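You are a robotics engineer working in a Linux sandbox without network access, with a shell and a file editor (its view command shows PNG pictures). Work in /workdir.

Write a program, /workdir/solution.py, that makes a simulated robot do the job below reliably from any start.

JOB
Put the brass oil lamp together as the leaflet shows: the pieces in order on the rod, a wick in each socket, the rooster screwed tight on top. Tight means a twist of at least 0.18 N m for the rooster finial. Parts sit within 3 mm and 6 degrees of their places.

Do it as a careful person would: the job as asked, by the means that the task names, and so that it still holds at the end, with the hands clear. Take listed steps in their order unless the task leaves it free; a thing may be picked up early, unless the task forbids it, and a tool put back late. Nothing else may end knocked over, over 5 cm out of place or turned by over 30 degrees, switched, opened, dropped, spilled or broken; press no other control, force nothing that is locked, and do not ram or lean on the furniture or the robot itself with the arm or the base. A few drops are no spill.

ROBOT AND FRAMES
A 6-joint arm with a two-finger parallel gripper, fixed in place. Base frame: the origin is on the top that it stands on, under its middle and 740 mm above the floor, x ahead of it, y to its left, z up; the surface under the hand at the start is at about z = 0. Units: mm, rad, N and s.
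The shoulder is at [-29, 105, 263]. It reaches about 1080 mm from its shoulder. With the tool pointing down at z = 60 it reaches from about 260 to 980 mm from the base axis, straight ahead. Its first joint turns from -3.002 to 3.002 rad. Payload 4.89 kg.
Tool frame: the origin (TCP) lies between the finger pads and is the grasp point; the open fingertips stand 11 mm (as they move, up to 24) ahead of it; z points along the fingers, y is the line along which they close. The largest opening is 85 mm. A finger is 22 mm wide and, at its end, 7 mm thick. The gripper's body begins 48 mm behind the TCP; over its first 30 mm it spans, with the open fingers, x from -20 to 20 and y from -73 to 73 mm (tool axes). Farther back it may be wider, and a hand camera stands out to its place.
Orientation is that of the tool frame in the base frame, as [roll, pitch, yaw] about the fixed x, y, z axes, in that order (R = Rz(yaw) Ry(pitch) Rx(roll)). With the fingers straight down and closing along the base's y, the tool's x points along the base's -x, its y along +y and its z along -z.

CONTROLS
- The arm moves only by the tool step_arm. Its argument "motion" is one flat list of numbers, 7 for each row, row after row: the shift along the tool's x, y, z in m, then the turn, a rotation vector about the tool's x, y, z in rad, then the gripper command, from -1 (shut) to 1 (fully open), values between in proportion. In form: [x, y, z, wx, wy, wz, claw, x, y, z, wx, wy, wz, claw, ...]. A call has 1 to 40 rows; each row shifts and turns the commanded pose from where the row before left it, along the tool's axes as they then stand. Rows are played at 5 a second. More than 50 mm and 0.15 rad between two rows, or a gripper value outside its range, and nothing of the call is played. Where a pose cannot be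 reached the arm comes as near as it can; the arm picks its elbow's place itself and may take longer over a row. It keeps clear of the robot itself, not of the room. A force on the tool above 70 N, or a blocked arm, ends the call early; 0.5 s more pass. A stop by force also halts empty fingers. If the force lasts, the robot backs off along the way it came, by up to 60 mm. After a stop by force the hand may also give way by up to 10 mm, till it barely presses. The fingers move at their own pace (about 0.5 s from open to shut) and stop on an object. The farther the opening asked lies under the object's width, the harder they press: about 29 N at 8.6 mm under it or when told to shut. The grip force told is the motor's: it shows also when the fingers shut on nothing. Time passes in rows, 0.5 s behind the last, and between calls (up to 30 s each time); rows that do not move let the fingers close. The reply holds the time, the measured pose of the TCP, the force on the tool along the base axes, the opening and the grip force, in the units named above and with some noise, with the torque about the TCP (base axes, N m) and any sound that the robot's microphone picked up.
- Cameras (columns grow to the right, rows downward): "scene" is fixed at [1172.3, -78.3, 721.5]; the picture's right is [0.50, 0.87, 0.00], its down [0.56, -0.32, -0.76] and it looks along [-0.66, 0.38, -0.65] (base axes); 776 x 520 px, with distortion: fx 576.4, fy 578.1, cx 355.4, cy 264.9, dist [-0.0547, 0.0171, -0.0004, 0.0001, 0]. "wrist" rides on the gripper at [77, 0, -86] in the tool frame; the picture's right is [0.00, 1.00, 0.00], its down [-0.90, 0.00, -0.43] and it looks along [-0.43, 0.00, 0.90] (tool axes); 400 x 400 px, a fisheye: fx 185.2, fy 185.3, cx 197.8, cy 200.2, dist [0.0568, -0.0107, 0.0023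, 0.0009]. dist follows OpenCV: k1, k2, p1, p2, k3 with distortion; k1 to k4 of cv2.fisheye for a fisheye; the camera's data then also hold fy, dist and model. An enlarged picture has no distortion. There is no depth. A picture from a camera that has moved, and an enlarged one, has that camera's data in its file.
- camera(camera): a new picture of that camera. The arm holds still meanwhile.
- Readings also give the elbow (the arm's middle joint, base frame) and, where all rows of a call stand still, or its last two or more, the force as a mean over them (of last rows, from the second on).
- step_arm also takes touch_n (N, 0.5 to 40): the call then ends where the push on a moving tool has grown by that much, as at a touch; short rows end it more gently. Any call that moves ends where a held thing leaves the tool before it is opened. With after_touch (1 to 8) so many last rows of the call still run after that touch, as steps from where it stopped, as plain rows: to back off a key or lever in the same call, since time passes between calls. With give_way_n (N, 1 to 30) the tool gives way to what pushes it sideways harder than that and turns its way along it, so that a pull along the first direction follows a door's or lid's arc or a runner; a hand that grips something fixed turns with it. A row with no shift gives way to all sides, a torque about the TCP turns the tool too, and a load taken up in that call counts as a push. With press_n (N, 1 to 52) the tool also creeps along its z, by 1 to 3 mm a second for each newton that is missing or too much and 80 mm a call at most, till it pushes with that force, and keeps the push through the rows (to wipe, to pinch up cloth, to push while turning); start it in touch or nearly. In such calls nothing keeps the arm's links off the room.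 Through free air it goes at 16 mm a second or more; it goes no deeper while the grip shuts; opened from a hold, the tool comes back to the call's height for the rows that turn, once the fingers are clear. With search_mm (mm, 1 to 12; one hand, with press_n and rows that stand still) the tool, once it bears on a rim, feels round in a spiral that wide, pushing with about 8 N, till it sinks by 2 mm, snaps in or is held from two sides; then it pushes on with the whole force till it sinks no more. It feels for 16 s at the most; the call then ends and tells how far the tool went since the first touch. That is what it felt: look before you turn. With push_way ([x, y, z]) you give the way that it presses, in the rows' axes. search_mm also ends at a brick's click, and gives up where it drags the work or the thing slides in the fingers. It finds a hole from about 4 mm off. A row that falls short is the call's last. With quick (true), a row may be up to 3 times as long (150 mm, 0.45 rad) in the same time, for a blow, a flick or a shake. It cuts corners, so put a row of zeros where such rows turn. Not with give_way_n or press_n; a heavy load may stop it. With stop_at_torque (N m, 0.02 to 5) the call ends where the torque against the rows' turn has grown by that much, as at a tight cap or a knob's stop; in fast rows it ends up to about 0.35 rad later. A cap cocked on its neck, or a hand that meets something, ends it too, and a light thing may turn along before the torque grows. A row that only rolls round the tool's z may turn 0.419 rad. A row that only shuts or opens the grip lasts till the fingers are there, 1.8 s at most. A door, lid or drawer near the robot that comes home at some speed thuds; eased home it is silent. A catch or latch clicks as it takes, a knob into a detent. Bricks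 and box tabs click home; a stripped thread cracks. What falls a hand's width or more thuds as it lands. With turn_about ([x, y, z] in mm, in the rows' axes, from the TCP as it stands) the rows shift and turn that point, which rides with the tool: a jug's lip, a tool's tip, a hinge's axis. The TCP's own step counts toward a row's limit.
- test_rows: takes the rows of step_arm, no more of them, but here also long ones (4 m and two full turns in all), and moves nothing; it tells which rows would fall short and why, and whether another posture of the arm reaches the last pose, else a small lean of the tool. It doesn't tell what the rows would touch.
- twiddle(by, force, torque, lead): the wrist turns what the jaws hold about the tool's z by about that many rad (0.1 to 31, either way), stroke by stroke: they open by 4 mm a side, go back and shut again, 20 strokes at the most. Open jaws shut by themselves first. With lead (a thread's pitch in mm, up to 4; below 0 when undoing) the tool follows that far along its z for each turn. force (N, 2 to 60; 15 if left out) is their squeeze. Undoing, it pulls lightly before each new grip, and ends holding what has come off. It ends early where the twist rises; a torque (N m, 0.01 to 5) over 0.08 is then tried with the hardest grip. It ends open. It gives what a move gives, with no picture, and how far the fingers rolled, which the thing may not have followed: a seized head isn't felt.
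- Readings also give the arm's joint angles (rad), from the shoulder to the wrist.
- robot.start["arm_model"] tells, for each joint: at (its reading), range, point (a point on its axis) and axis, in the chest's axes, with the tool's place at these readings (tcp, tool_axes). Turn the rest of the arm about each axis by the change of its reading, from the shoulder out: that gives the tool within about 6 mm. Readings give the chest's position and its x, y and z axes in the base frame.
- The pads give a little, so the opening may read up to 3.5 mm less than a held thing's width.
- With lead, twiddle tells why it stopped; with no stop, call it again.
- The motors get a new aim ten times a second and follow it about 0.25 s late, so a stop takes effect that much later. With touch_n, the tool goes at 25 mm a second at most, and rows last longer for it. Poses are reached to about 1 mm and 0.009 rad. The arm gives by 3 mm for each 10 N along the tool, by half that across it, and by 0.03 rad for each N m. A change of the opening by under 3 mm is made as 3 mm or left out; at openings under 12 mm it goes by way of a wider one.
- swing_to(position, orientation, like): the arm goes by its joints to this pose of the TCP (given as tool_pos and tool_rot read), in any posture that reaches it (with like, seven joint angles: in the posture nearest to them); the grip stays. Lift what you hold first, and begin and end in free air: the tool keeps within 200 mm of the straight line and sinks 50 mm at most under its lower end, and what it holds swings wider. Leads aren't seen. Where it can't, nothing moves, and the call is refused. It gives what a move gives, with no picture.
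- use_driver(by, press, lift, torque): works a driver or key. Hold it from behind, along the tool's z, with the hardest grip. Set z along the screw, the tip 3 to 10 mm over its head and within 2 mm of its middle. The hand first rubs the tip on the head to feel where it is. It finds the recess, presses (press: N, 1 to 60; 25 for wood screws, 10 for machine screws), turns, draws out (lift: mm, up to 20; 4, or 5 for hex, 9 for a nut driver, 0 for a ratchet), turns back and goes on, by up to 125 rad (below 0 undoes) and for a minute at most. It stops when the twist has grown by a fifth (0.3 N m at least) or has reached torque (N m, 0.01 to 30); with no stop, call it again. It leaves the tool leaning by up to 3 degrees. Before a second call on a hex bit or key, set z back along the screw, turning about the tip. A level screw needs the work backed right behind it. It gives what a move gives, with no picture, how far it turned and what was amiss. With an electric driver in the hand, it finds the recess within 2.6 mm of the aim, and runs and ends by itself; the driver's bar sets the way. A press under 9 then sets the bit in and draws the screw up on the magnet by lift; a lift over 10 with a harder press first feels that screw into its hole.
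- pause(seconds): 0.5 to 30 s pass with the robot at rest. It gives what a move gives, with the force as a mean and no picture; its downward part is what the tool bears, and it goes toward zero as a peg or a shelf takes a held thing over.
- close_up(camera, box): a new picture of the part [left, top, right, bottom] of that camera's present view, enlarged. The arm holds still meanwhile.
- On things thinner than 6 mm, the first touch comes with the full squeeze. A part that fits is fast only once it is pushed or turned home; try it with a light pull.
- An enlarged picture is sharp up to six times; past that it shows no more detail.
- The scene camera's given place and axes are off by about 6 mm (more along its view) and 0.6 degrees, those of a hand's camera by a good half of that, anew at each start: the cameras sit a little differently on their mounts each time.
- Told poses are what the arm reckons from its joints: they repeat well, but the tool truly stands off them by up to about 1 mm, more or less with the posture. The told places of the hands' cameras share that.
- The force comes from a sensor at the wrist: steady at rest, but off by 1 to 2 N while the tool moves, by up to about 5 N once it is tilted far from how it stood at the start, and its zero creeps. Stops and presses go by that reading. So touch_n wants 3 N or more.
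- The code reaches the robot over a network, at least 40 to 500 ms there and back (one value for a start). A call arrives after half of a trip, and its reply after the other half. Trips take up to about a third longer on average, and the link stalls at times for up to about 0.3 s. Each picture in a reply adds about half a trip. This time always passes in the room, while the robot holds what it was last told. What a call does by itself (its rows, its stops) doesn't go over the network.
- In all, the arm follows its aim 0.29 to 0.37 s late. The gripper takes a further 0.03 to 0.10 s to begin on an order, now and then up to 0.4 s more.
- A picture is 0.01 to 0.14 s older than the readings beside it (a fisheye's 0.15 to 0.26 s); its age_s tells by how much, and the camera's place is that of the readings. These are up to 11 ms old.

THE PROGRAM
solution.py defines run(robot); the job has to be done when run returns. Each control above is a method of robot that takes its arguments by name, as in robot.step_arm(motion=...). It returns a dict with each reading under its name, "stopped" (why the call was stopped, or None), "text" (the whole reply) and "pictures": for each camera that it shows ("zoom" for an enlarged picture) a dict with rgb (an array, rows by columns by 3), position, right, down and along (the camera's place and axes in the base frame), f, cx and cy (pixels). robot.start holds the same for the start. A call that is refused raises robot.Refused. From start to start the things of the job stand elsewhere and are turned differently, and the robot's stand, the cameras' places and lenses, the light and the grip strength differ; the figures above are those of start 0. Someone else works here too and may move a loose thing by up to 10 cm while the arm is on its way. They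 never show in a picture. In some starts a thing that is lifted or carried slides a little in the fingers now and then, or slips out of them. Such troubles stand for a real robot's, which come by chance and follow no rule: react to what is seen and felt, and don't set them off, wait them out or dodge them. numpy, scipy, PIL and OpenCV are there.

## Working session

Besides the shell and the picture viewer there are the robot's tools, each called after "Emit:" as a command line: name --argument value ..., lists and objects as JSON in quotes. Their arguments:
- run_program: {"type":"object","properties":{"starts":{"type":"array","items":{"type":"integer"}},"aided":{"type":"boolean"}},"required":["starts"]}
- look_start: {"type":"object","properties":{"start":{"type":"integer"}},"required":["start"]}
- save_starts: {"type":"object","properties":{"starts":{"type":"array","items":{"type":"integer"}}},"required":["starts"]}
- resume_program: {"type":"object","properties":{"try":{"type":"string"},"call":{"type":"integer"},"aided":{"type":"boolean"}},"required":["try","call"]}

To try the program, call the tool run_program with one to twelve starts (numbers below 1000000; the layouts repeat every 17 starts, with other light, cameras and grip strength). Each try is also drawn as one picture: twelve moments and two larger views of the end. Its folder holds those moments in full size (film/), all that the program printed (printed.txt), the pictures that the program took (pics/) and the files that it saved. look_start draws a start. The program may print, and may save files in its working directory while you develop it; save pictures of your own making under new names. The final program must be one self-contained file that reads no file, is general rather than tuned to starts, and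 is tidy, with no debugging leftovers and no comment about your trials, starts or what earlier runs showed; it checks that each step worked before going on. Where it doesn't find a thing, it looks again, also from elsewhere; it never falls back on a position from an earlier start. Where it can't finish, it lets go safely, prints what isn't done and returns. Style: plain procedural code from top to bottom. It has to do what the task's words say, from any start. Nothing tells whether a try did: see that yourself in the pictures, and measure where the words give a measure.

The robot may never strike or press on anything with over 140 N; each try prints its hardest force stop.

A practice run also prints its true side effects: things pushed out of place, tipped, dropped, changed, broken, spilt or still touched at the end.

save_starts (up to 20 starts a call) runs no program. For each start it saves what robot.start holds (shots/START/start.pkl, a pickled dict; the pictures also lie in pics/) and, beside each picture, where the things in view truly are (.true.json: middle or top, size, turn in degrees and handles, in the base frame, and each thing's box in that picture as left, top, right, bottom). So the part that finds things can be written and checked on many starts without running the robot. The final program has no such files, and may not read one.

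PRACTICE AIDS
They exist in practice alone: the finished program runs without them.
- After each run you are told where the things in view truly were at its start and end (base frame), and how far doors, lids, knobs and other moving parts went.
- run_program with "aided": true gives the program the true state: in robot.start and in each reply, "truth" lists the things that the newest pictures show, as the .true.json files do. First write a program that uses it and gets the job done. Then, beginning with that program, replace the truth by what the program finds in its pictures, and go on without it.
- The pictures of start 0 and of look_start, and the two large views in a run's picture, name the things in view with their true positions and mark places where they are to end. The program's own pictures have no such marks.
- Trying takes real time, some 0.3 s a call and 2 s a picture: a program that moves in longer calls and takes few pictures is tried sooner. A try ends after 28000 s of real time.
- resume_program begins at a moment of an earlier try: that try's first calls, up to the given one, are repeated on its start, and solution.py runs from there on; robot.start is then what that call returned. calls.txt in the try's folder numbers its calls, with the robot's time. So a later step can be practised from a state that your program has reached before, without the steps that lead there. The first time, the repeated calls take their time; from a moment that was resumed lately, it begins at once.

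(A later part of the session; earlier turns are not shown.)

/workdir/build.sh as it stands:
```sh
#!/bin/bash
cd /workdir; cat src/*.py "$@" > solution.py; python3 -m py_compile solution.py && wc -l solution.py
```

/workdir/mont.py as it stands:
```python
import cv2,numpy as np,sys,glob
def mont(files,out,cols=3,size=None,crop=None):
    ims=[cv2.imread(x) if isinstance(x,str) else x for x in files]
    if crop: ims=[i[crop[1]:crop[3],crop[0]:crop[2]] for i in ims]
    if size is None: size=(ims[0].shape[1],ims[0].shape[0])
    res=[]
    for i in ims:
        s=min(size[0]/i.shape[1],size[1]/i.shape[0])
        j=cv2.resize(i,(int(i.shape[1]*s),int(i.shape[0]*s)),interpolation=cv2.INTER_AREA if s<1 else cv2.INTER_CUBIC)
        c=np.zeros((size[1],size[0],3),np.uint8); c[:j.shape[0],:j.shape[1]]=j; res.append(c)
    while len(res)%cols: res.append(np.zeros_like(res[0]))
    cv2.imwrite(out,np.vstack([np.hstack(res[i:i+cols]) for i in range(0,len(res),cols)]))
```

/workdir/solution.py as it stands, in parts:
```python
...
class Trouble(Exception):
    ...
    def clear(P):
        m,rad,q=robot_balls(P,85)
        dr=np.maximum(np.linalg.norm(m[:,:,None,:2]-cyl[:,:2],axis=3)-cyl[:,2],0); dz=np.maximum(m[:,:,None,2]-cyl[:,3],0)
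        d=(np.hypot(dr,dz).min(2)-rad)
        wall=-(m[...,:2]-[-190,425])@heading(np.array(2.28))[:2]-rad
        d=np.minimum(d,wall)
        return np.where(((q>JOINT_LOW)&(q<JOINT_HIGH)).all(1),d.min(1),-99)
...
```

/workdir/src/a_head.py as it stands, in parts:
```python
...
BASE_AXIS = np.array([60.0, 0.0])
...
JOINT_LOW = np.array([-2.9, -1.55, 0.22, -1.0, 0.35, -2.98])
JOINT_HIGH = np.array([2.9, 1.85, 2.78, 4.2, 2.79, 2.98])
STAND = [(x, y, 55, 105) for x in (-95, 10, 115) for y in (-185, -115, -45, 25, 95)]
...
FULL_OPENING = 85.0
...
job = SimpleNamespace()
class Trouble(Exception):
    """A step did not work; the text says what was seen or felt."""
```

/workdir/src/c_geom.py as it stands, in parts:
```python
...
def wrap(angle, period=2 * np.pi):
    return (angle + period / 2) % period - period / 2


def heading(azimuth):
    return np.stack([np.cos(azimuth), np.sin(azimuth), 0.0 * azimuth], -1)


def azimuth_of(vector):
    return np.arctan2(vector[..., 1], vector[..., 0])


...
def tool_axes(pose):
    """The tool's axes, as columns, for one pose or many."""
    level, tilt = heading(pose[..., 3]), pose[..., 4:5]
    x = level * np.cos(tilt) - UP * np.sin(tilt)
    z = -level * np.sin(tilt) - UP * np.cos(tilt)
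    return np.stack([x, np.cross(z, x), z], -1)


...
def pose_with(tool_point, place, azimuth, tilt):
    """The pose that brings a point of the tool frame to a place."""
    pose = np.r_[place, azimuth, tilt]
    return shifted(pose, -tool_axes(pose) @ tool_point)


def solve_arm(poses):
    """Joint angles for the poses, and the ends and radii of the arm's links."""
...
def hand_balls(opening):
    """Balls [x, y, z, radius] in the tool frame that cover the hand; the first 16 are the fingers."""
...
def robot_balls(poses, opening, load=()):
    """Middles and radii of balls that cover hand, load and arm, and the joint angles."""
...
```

View /workdir/v/a.png

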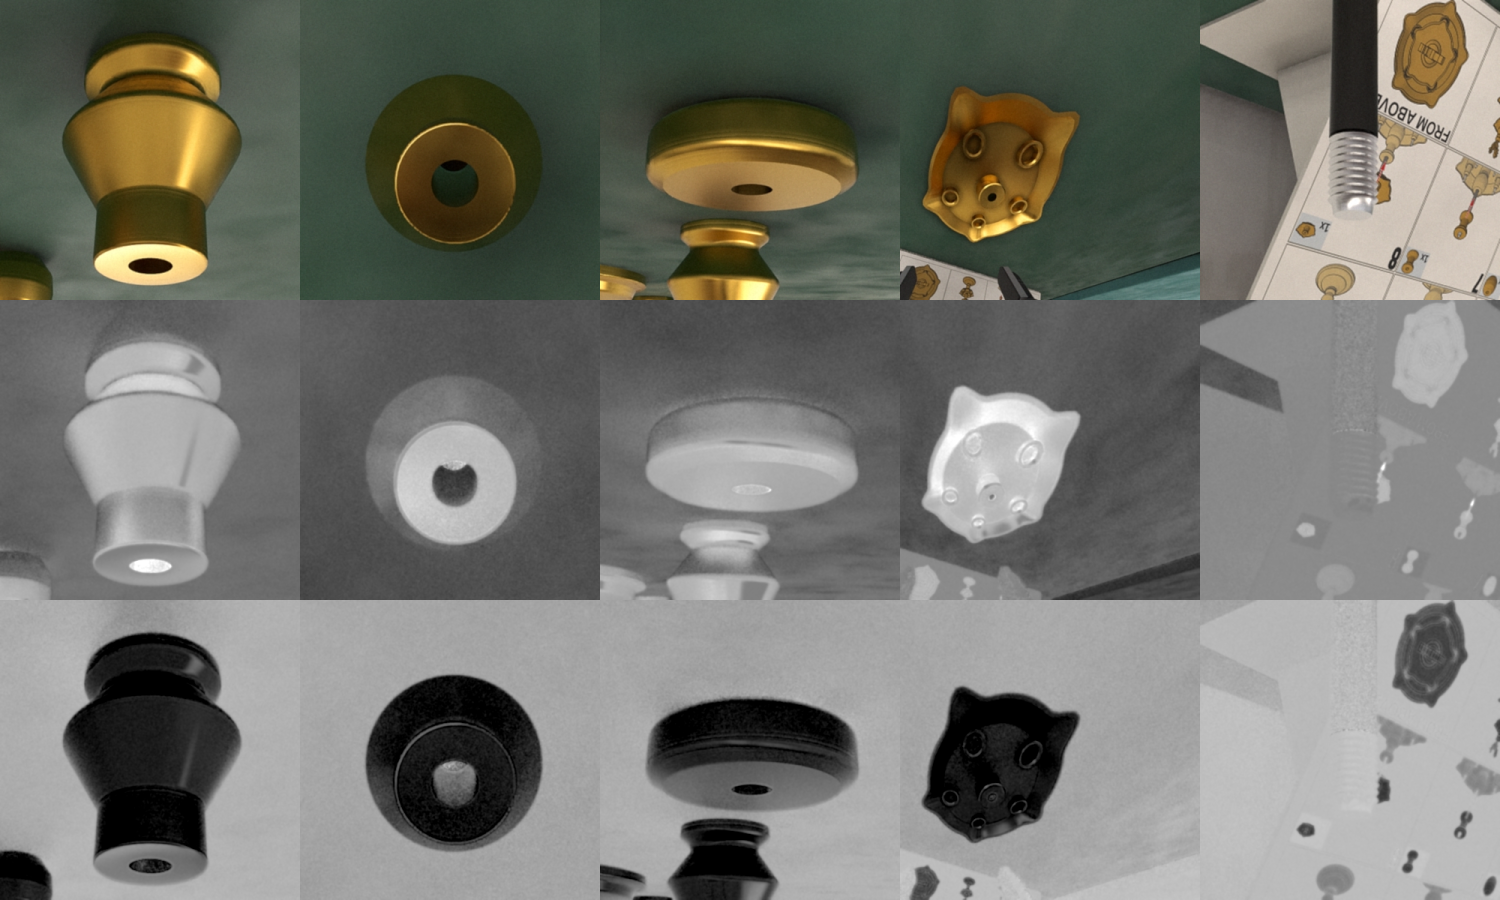

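```bash
cd /workdir; cat > src/d_cam.py <<'EOF'
# ---------------------------------------------------------------- cameras

def camera_axes(pic):
    return np.column_stack([pic['right'], pic['down'], pic['along']])


def project(pic, points):
    """Pixels of points of the base frame."""
    local = (points - pic['position']) @ camera_axes(pic)
    flat = local[..., :2] / np.maximum(local[..., 2:], 1.0)
    if 'dist' in pic:
        k, r = pic['dist'], np.linalg.norm(flat, axis=-1, keepdims=True) + 1e-9
        if pic['model'] == 'fisheye':
            t = np.arctan(r)
            flat = flat * t * (1 + k[0] * t ** 2 + k[1] * t ** 4 + k[2] * t ** 6 + k[3] * t ** 8) / r
        else:
            r = np.minimum(r, 1.2)
            flat = flat * (1 + k[0] * r ** 2 + k[1] * r ** 4)
    return flat * [pic['f'], pic.get('fy', pic['f'])] + [pic['cx'], pic['cy']]


def on_plane(pic, pixels, height):
    """Where the rays through pixels of a scene picture or a close-up meet a level plane."""
    flat = (pixels - np.array([pic['cx'], pic['cy']])) / [pic['f'], pic.get('fy', pic['f'])]
    if 'dist' in pic:
        square = (flat ** 2).sum(-1, keepdims=True)
        flat = flat / (1 + pic['dist'][0] * square + pic['dist'][1] * square ** 2)
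    ray = flat[..., :1] * pic['right'] + flat[..., 1:] * pic['down'] + pic['along']
    return pic['position'] + ray * (height - pic['position'][2]) / np.minimum(ray[..., 2:], -0.02)


def in_picture(pic, pixels, border=0):
    size = np.array(pic['rgb'].shape[1::-1])
    return ((pixels >= border) & (pixels <= size - 1 - border)).all(-1)


def hues(rgb):
    """Red and blue against green, on a log scale: these do not change with the brightness."""
    level = np.log(np.maximum(rgb, 0) + 8)
    return level[..., 0] - level[..., 1], level[..., 2] - level[..., 1]


def smooth(pic, blur=0.8):
    return cv2.GaussianBlur(pic['rgb'].astype(np.float32), (0, 0), blur)


def brassiness(rgb):
    """From 0 for table, wall or robot to 1 for brass."""
    red, blue = hues(rgb)
    return np.clip((-blue - 0.27) / 0.25, 0, 1) * np.clip((-blue - red + 0.1) / 0.2, 0, 1)


def wrist_lens():
    """The hand camera's data where the hand is now."""
    axes = job.axes @ job.wrist_axes
    return dict(job.wrist, position=job.place + job.axes @ job.wrist_place,
                right=axes[:, 0], down=axes[:, 1], along=axes[:, 2])


def close_up(camera, points, spare=0.0):
    """An enlarged picture that takes in the points, with some mm to spare around them."""
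    lens = wrist_lens() if camera == 'wrist' else job.scene
    size = np.array(lens['rgb'].shape[1::-1])
    pixels = project(lens, points)
    low, high = pixels.min(0), pixels.max(0)
    rim = spare * lens['f'] / np.linalg.norm(points.mean(0) - lens['position'])
    half = size * np.clip((((high - low) / 2 + rim) / size).max(), 1 / 12, 0.25 if camera == 'wrist' else 0.45)
    middle = np.clip((low + high) / 2, half, size - half)
    box = [int(round(v)) for v in (*(middle - half), *(middle + half))]
    pic = job.robot.close_up(camera=camera, box=box)['pictures']['zoom']
    if camera == 'wrist':
        pic['position'] = lens['position']
    return pic


EOF
cat > src/f_move.py <<'EOF'
# ---------------------------------------------------------------- planning

def obstacles(ignore=()):
    """Upright cylinders [x, y, radius, top] round all that stands in the hand's way."""
    cylinders = STAND + job.clutter
    for thing in job.things:
        if not any(thing is other for other in ignore):
            cylinders = cylinders + thing_cylinders(thing)
    return np.array(cylinders, float)


def clearance(poses, opening, ignore=(), load=()):
    """For each pose, the gap between the robot and all else; very negative where out of reach."""
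    middles, radii, joints = robot_balls(poses, opening, load)
    cylinders = obstacles(ignore)
    across = np.linalg.norm(middles[:, :, None, :2] - cylinders[:, :2], axis=3) - cylinders[:, 2]
    over = middles[:, :, None, 2] - cylinders[:, 3]
    gap = np.where((across > 0) | (over > 0), np.hypot(np.maximum(across, 0), np.maximum(over, 0)),
                   np.maximum(across, over)).min(2)
    cell = np.clip((middles[..., :2] + MAP_SPAN) / MAP_CELL, 0, len(job.wall_gap) - 1).astype(int)
    gap = np.minimum(gap, job.wall_gap[cell[..., 0], cell[..., 1]]) - radii
    beyond_fingers = slice(16, len(hand_balls(opening)))
    table_gap = (middles[..., 2] - radii)[:, beyond_fingers].min(1) + 8
    excess = np.maximum(JOINT_LOW - joints, joints - JOINT_HIGH).max(1)
    return np.where(excess < 0, np.minimum(gap.min(1), table_gap), -200.0)


def to_polar(pose):
    """Distance and bearing from the first joint's axis, height, the wrist's turn and the tilt."""
    out = pose[:2] - BASE_AXIS
    bearing, first_joint = azimuth_of(out), solve_arm(pose[None])[0][0, 0]
    turn = wrap(pose[3] - first_joint - np.pi) + wrap(first_joint - bearing)
    return np.array([np.linalg.norm(out), bearing, pose[2], turn, pose[4]])


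def sweep(corners):
    """Closely spaced poses along a way given by polar corners."""
    points = [corners[0][None]]
    for a, b in zip(corners, corners[1:]):
        step = b - a
        length = np.linalg.norm([step[0], max(a[0], b[0]) * step[1], step[2]])
        count = int(max(length / 36, np.hypot(step[1] + step[3], step[4]) / 0.12)) + 1
        points.append(np.linspace(a, b, 2 * count + 1)[1:])
    far, bearing, height, turn, tilt = np.vstack(points).T
    return np.column_stack([BASE_AXIS + far[:, None] * heading(bearing)[:, :2], height, bearing + np.pi + turn, tilt])


def find_way(start, goal, opening, ignore=(), load=()):
    """Poses along a short, low way that keeps clear of everything, or None."""
    first, last = to_polar(start), to_polar(goal)
    start_gap, goal_gap = clearance(np.array([start, goal]), opening, ignore, load)
    ways = []
    for height in (0, 90, 140, 200, 280, 350, 420):
        leave, arrive = first.copy(), last.copy()
        leave[2], arrive[2] = max(first[2], height), max(last[2], height)
        ways.append([first, leave, arrive, last])
        for far in (300, 450, 600, 750):
            for share in (0.0, 0.5, 1.0):
                via = leave + (arrive - leave) * share
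                via[0], via[2] = far, max(height, min(leave[2], arrive[2]))
                ways.append([first, leave, via, arrive, last])
            via_a, via_b = np.r_[far, leave[1:]], np.r_[far, arrive[1:]]
            ways.append([first, leave, via_a, via_b, arrive, last])
    ways = [sweep([c for c, before in zip(way, [0] + way) if np.any(c != before)]) for way in ways]
    ways.sort(key=len)
    for margin in (25, 12):
        for way in ways:
            from_start = np.linalg.norm(way[:, :3] - start[:3], axis=1)
            to_goal = np.linalg.norm(way[:, :3] - goal[:3], axis=1)
            wanted = np.minimum(margin, np.minimum(start_gap + 0.1 * from_start, goal_gap + 0.1 * to_goal) - 3)
            if all((clearance(way[k::4], opening, ignore, load) >= wanted[k::4]).all() for k in range(min(4, len(way)))):
                return way[2::2] if len(way) > 1 else way
    return None


# ---------------------------------------------------------------- moving

def note(reply):
    job.reply = reply
    job.place = np.array(reply['tool_pos'], float)
    job.axes = Rotation.from_euler('xyz', reply['tool_rot']).as_matrix()
    job.width = reply['gripper_width']


def here():
    """The pose that the hand is in."""
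    azimuth = azimuth_of(job.axes[:, 1]) + np.pi / 2
    return np.r_[job.place, azimuth, np.arctan2(-job.axes[:, 2] @ heading(azimuth), -job.axes[2, 2])]


def play(poses, opening=None, rest=2, **stops):
    """Run the hand through the poses, a row each.  Tells whether it got to the last one."""
    job.opening = job.opening if opening is None else opening
    grip = 2 * job.opening / FULL_OPENING - 1
    poses = np.vstack([poses, np.tile(poses[-1], (rest, 1))])
    for first in range(0, len(poses), 40):
        rows = []
        for pose in poses[first:first + 40]:
            axes = tool_axes(pose)
            rows += [*(job.aim_axes.T @ (pose[:3] - job.aim_place) / 1000),
                     *Rotation.from_matrix(job.aim_axes.T @ axes).as_rotvec(), grip]
            job.aim_place, job.aim_axes = pose[:3], axes
        note(job.robot.step_arm(motion=[float(v) for v in rows], **stops))
        astray = (np.linalg.norm(job.place - job.aim_place) > 4
                  or Rotation.from_matrix(job.axes.T @ job.aim_axes).magnitude() > 0.04)
        if job.reply['stopped'] or astray:
            job.aim_place, job.aim_axes = job.place, job.axes
            return False
    return True


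def line(start, goal, step=36.0):
    change = np.r_[goal[:3] - start[:3], wrap(goal[3] - start[3]), goal[4] - start[4]]
    count = int(max(np.linalg.norm(change[:3]) / step, np.linalg.norm(change[3:]) / 0.12)) + 1
    return np.linspace(start, start + change, count + 1)[1:]


def slide(goal, opening=None, step=36.0, **stops):
    return play(line(here(), goal, step), opening, **stops)


def travel(goal, opening=None, ignore=(), load=()):
    """Go to a pose by a way that keeps clear."""
    width = max(job.width, job.opening if opening is None else opening)
    way = find_way(here(), goal, width, ignore, load)
    if way is None:
        raise Trouble('there is no free way for the arm')
    if not play(way, opening):
        raise Trouble(f"the arm did not get where it was sent ({job.reply['stopped']})")


EOF
cat > exp/gather.py <<'EOF'
MAP_SPAN, MAP_CELL = 1400, 10
def thing_cylinders(t):
    c=t.t['centre']
    if 'foot' in t.t['name']: return [(c[0],c[1],66,42),(c[0],c[1],5,240)]
    return [(c[0],c[1],max(t.t['size'][:2])/2,t.t['foot_top_z'][1])]
def run(robot):
    import pickle
    r=robot.start; th=r['truth']; job.robot=robot; note(r); job.aim_place,job.aim_axes=job.place,job.axes; job.opening=85
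    job.wrist=r['pictures']['wrist']; job.scene=r['pictures']['scene']
    job.wrist_axes=job.axes.T@camera_axes(job.wrist); job.wrist_place=job.axes.T@(job.wrist['position']-job.place)
    job.things=[SimpleNamespace(t=t) for t in th if 'leaf' not in t['name']]; job.clutter=[(233,757,90,14)]
    g=np.arange(-1400,1400,10.); X,Y=np.meshgrid(g,g,indexing='ij')
    job.wall_gap=-((X+190)*np.cos(2.28)+(Y-425)*np.sin(2.28))
    out=[]
    def snap(name,X,half,t=None):
        z=close_up('wrist',X[None],half)
        out.append(dict(name=name,pic=z,pos=job.place,R=job.axes,width=job.width,truth=t))
        pickle.dump(out,open('views.pkl','wb'))
    travel(np.r_[560,560,150,np.pi,0])
    for g in (85,64,42,21,0):
        slide(here(),g); slide(here(),g); snap('fingers',job.place+job.axes@[11,0,5],max(24,job.width/2+12))
    slide(here(),85)
    seen=set()
    for t in th[:]:
        if t['name'] in seen or 'leaf' in t['name'] or ('wick' in t['name'] and t['centre'][0]<500): continue
        seen.add(t['name']); c=np.array(t['centre']); size=max(t['size'])
        views=[(0.66,c,130),(0.45,c,135),(0.15,c,140),(-0.45,c,150),(0.66,c,130),(0.3,c,140)]
        if 'foot' in t['name']: views=[(0.66,np.r_[c[:2],232],135),(0.5,np.r_[c[:2],232],140),(0.66,np.r_[c[:2],232],135),(0.7,np.r_[c[:2],35],200),(0.66,np.r_[c[:2],35],220)]
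        if 'large' in t['name']: views=[(a,b,d+50) for a,b,d in views]
        if 'small' in t['name']: views=[(a,b,d+25) for a,b,d in views]
        if 'roost' in t['name']: views=[(a,b,d+10) for a,b,d in views]
        used=[]
        for tilt,X,dist in views:
            best=None
            for az in np.arange(0,2*np.pi,0.1):
                pt=np.array([77,0,-86])+dist*np.array([-np.sin(0.56),0,np.cos(0.56)])
                g=pose_with(pt,X,az,tilt); g[2]=max(g[2],24)
                cl=clearance(np.linspace(g,np.r_[g[:2],max(200,g[2]),g[3:]],10),85).min()
                if cl<5: continue
                sc=min([abs(wrap(az-u)) for u in used]+[1.5])+min(cl,20)/40
                if best is None or sc>best[0]: best=(sc,g)
            if best is None: print('none',t['name'],tilt); continue
            g=best[1]; used.append(g[3])
            try: travel(g)
            except Trouble as e: print(t['name'],e,g.round(2),here().round(2),job.reply['text'][:400]); continue
            snap(t['name'],X,(20 if X[2]>200 else 75) if 'foot' in t['name'] else size*0.55+7,t)
EOF
./build.sh exp/gather.py
```

```text
381 solution.py
```

Emit:
run_program --starts '[16]' --aided true

```text
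start 16: the program ran to its end; ended at 399 s after 129 calls; force stops 0; side effects: none; picture: runs/008_start16/film.png
truly, at the start (base frame, mm): oil lamp foot middle [230.0, 580.0, 119.0], turned 46.0 degrees; tall baluster middle [367.0, 461.0, 24.0], turned -143.0 degrees; flat lamp collar middle [467.0, 452.0, 7.0], turned -169.0 degrees; large oil dish middle [16.0, 379.0, 14.0], turned 25.0 degrees; ball bead middle [301.0, 342.0, 13.0], turned -28.0 degrees; waisted baluster middle [112.0, 527.0, 16.0], turned -75.0 degrees; small oil dish middle [255.0, 922.0, 12.0], turned 140.0 degrees; cone bead middle [178.0, 301.0, 10.0], turned 31.0 degrees; lamp wick middle [60.0, 599.0, 18.0], turned 139.0 degrees; lamp wick middle [42.0, 660.0, 18.0], turned 46.0 degrees; lamp wick middle [212.0, 463.0, 18.0], turned 33.0 degrees; lamp wick middle [329.0, 618.0, 18.0], turned -159.0 degrees; lamp wick middle [541.0, 739.0, 18.0], turned -142.0 degrees; rooster finial middle [363.0, 766.0, 10.0], turned 176.0 degrees; lamp leaflet middle [-258.0, 496.0, 133.0], turned 39.0 degrees
truly, at the end (base frame, mm): oil lamp foot middle [239.0, 577.0, 119.0], turned 48.0 degrees; tall baluster middle [367.0, 461.0, 24.0], turned -143.0 degrees; flat lamp collar middle [467.0, 452.0, 7.0], turned -169.0 degrees; large oil dish middle [16.0, 379.0, 14.0], turned 25.0 degrees; ball bead middle [301.0, 342.0, 13.0], turned -28.0 degrees; waisted baluster middle [112.0, 527.0, 16.0], turned -75.0 degrees; small oil dish middle [255.0, 922.0, 12.0], turned 140.0 degrees; cone bead middle [178.0, 301.0, 10.0], turned 31.0 degrees; lamp wick middle [60.0, 599.0, 18.0], turned 139.0 degrees; lamp wick middle [42.0, 660.0, 18.0], turned 46.0 degrees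; lamp wick middle [212.0, 463.0, 18.0], turned 33.0 degrees; lamp wick middle [329.0, 618.0, 18.0], turned -159.0 degrees; lamp wick middle [541.0, 739.0, 18.0], turned -142.0 degrees; rooster finial middle [363.0, 766.0, 10.0], turned 176.0 degrees; wick rack middle [233.0, 757.0, 7.0], turned 45.0 degrees
none small oil dish 0.66
none small oil dish 0.45
none small oil dish 0.15
none small oil dish -0.45
none small oil dish 0.66
none small oil dish 0.3
```

```bash
cd /workdir; cat > /tmp/chk.py <<'EOF'
import sys; sys.path.insert(0,'/workdir')
from solution import *
import pickle,json
np.set_printoptions(precision=2,suppress=True,linewidth=170)
V=pickle.load(open('runs/008_start16/views.pkl','rb'))
th=json.load(open('shots/16/pics/000_scene.true.json'))['things']
job.things=[SimpleNamespace(t=t) for t in th if 'leaf' not in t['name']]; job.clutter=[(233,757,90,14)]
g=np.arange(-1400,1400,10.); X,Y=np.meshgrid(g,g,indexing='ij')
job.wall_gap=-((X+190)*np.cos(2.28)+(Y-425)*np.sin(2.28))
prev=None
for i,v in enumerate(V):
    job.place,job.axes=v['pos'],v['R']; p=here()
    if prev is not None and i>4:
        w=find_way(prev,p,85)
        m,r,q=robot_balls(w,85)
        d=np.hypot(np.maximum(np.linalg.norm(m[...,:2]-[230,580],axis=2)-4,0),np.maximum(m[...,2]-239,0))-r
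        k=np.unravel_index(d.argmin(),d.shape)
        if d.min()<40: print(i,v['name'],len(w),round(d.min(),1),k,r[k[1]],w[k[0]])
    prev=p
EOF
python3 /tmp/chk.py
```

```text
5 oil lamp foot 27 32.2 (np.int64(22), np.int64(8)) 7.5 [286.18 587.4  241.76   5.82   0.56]
6 oil lamp foot 25 36.3 (np.int64(5), np.int64(12)) 7.5 [236.24 579.8  258.71   5.57   0.62]
8 oil lamp foot 22 28.9 (np.int64(9), np.int64(27)) 18.0 [248.76 569.54 140.     5.89   0.68]
9 oil lamp foot 37 34.9 (np.int64(21), np.int64(4)) 7.5 [212.7  551.21 280.     5.14   0.67]
11 tall baluster 44 37.0 (np.int64(33), np.int64(31)) 21.0 [368.95 466.83  90.     2.46   0.49]
26 large oil dish 22 27.8 (np.int64(21), np.int64(54)) 48.0 [ 55.1  418.9   56.2    7.09   0.66]
27 large oil dish 12 39.7 (np.int64(0), np.int64(53)) 48.0 [ 55.19 413.82  58.15   6.98   0.63]
35 waisted baluster 25 22.0 (np.int64(24), np.int64(55)) 48.0 [119.7  526.1   45.     6.1    0.45]
36 waisted baluster 44 23.2 (np.int64(0), np.int64(56)) 48.0 [119.7  526.1   67.5    6.1    0.45]
46 lamp wick 24 23.9 (np.int64(11), np.int64(31)) 21.0 [375.19 490.75 140.     2.5    0.66]
53 rooster finial 9 20.4 (np.int64(8), np.int64(49)) 48.0 [364.9  751.1   44.4    4.7    0.45]
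54 rooster finial 40 21.2 (np.int64(0), np.int64(49)) 48.0 [364.9  751.1   76.27   4.7    0.45]
```

View /workdir/runs/008_start16/film.png

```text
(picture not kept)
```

```bash
cd /workdir; ls runs/008_start16/film; python3 -c "
from mont import *
f=sorted(glob.glob('runs/008_start16/film/*.png'))
print(cv2.imread(f[0]).shape)
mont(f[:12],'v/a.png',6,(260,260),crop=(280,140,420,360))
" ; python3 - <<'EOF'
import pickle,numpy as np,sys
sys.path.insert(0,'/workdir')
from solution import *
from mont import *
ims=[]
for s in (4,6,12,8):
    d=pickle.load(open(f'shots/{s}/start.pkl','rb')); p=d['pictures']['scene']; note(d)
    m,r,q=robot_balls(here()[None],85); im=np.ascontiguousarray(p['rgb'][...,::-1])
    px=project(p,m[0]); z=(m[0]-p['position'])@p['along']
    mask=np.zeros(im.shape[:2],'u1')
    for a,b,c in zip(px,r,z):
        if c>50: cv2.circle(mask,tuple(int(x) for x in a),int(b*p['f']/c),1,-1)
    cv2.drawContours(im,cv2.findContours(mask,cv2.RETR_LIST,cv2.CHAIN_APPROX_NONE)[0],-1,(0,255,255),1)
    ims.append(im[:,:520])
mont(ims,'v/b.png',4,(400,400))
a=cv2.imread('v/a.png');b=cv2.imread('v/b.png'); cv2.imwrite('v/a.png',np.vstack([a,b[:,:a.shape[1]]]))
EOF
```

```text
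00_0s.png
01_16s.png
02_41s.png
03_68s.png
04_90s.png
05_113s.png
06_144s.png
07_185s.png
08_229s.png
09_294s.png
10_348s.png
11_399s.png
(400, 640, 3)
```

View /workdir/v/a.png

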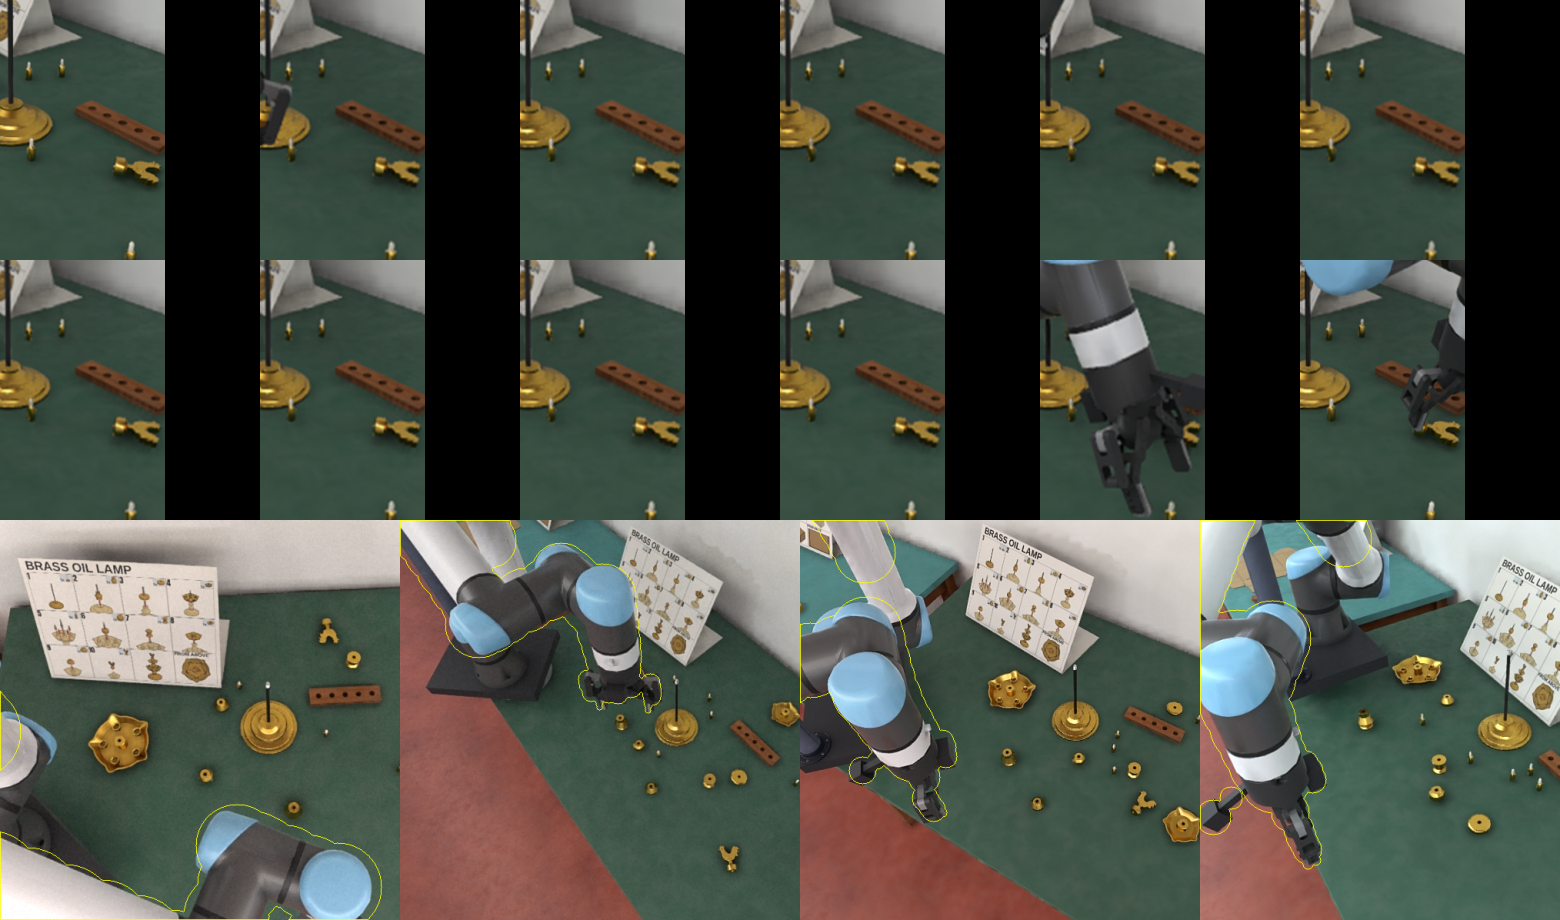

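```bash
cd /workdir; cat >> /tmp/chk.py <<'EOF'
p0=np.r_[-87.4,537.5,258.1,np.pi,0]; p1=np.r_[560,560,150,np.pi,0]
w=find_way(p0,p1,85); m,r,q=robot_balls(w,85)
d=np.hypot(np.maximum(np.linalg.norm(m[...,:2]-[230,580],axis=2)-4,0),np.maximum(m[...,2]-239,0))-r
print('first way: start gap',clearance(p0[None],85),'gap to rod',d.min())
EOF
python3 /tmp/chk.py | tail -1
python3 - <<'EOF'
s=open('src/f_move.py').read()
a=s.index('def clearance('); b=s.index('def to_polar')
s=s[:a]+'''def gaps(poses, opening, ignore=(), load=()):
    """For each pose, the gaps of the robot's balls to things, wall and table; very negative out of reach."""
    middles, radii, joints = robot_balls(poses, opening, load)
    cylinders = obstacles(ignore)
    across = np.linalg.norm(middles[:, :, None, :2] - cylinders[:, :2], axis=3) - cylinders[:, 2]
    over = middles[:, :, None, 2] - cylinders[:, 3]
    to_things = np.where((across > 0) | (over > 0), np.hypot(np.maximum(across, 0), np.maximum(over, 0)),
                         np.maximum(across, over)).min(2) - radii
    cell = np.clip((middles[..., :2] + MAP_SPAN) / MAP_CELL, 0, len(job.wall_gap) - 1).astype(int)
    to_wall = job.wall_gap[cell[..., 0], cell[..., 1]] - radii
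    to_table = (middles[..., 2] - radii)[:, 16:len(hand_balls(opening))] + 8
    reached = ((joints > JOINT_LOW) & (joints < JOINT_HIGH)).all(1)
    return np.where(reached[:, None], np.hstack([to_things, to_wall, to_table]), -500.0)


def clearance(poses, opening, ignore=(), load=()):
    return gaps(poses, opening, ignore, load).min(1)


'''+s[b:]
s=s.replace("start_gap, goal_gap = clearance(np.array([start, goal]), opening, ignore, load)","start_gap, goal_gap = gaps(np.array([start, goal]), opening, ignore, load)")
a=s.index('    for margin in (25, 12):'); b=s.index('    return None\n\n\n# ---------------------------------------------------------------- moving')
s=s[:a]+'''    for margin in (25, 12):
        for way in ways:
            from_start = np.linalg.norm(way[:, :3] - start[:3], axis=1, keepdims=True)
            to_goal = np.linalg.norm(way[:, :3] - goal[:3], axis=1, keepdims=True)
            wanted = np.minimum(margin, np.minimum(start_gap + 0.15 * from_start, goal_gap + 0.15 * to_goal) - 3)
            if all((gaps(way[k::4], opening, ignore, load) >= wanted[k::4]).all() for k in range(min(4, len(way)))):
                return way[2::2] if len(way) > 1 else way
'''+s[b:]
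open('src/f_move.py','w').write(s)
EOF
./build.sh exp/gather.py; python3 /tmp/chk.py | tail -1
python3 -c "
from mont import *
f=sorted(glob.glob('runs/008_start16/pics/*zoom*.png')); print(len(f))
mont([cv2.imread(x)[::-1,::-1] for x in f[22:]],'v/a.png',6,(300,300))
"
```

```text
first way: start gap [-87.66] gap to rod -17.672986189317527
384 solution.py
58Traceback (most recent call last):
  File "/tmp/chk.py", line 14, in <module>
    w=find_way(prev,p,85)
  File "/workdir/solution.py", line 278, in find_way
    if all((gaps(way[k::4], opening, ignore, load) >= wanted[k::4]).all() for k in range(min(4, len(way)))):
       ~~~^^^^^^^^^^^^^^^^^^^^^^^^^^^^^^^^^^^^^^^^^^^^^^^^^^^^^^^^^^^^^^^^^^^^^^^^^^^^^^^^^^^^^^^^^^^^^^^^^
  File "/workdir/solution.py", line 278, in <genexpr>
    if all((gaps(way[k::4], opening, ignore, load) >= wanted[k::4]).all() for k in range(min(4, len(way)))):
            ^^^^^^^^^^^^^^^^^^^^^^^^^^^^^^^^^^^^^^^^^^^^^^^^^^^^^^
ValueError: operands could not be broadcast together with shapes (14,149) (14,147) 
```

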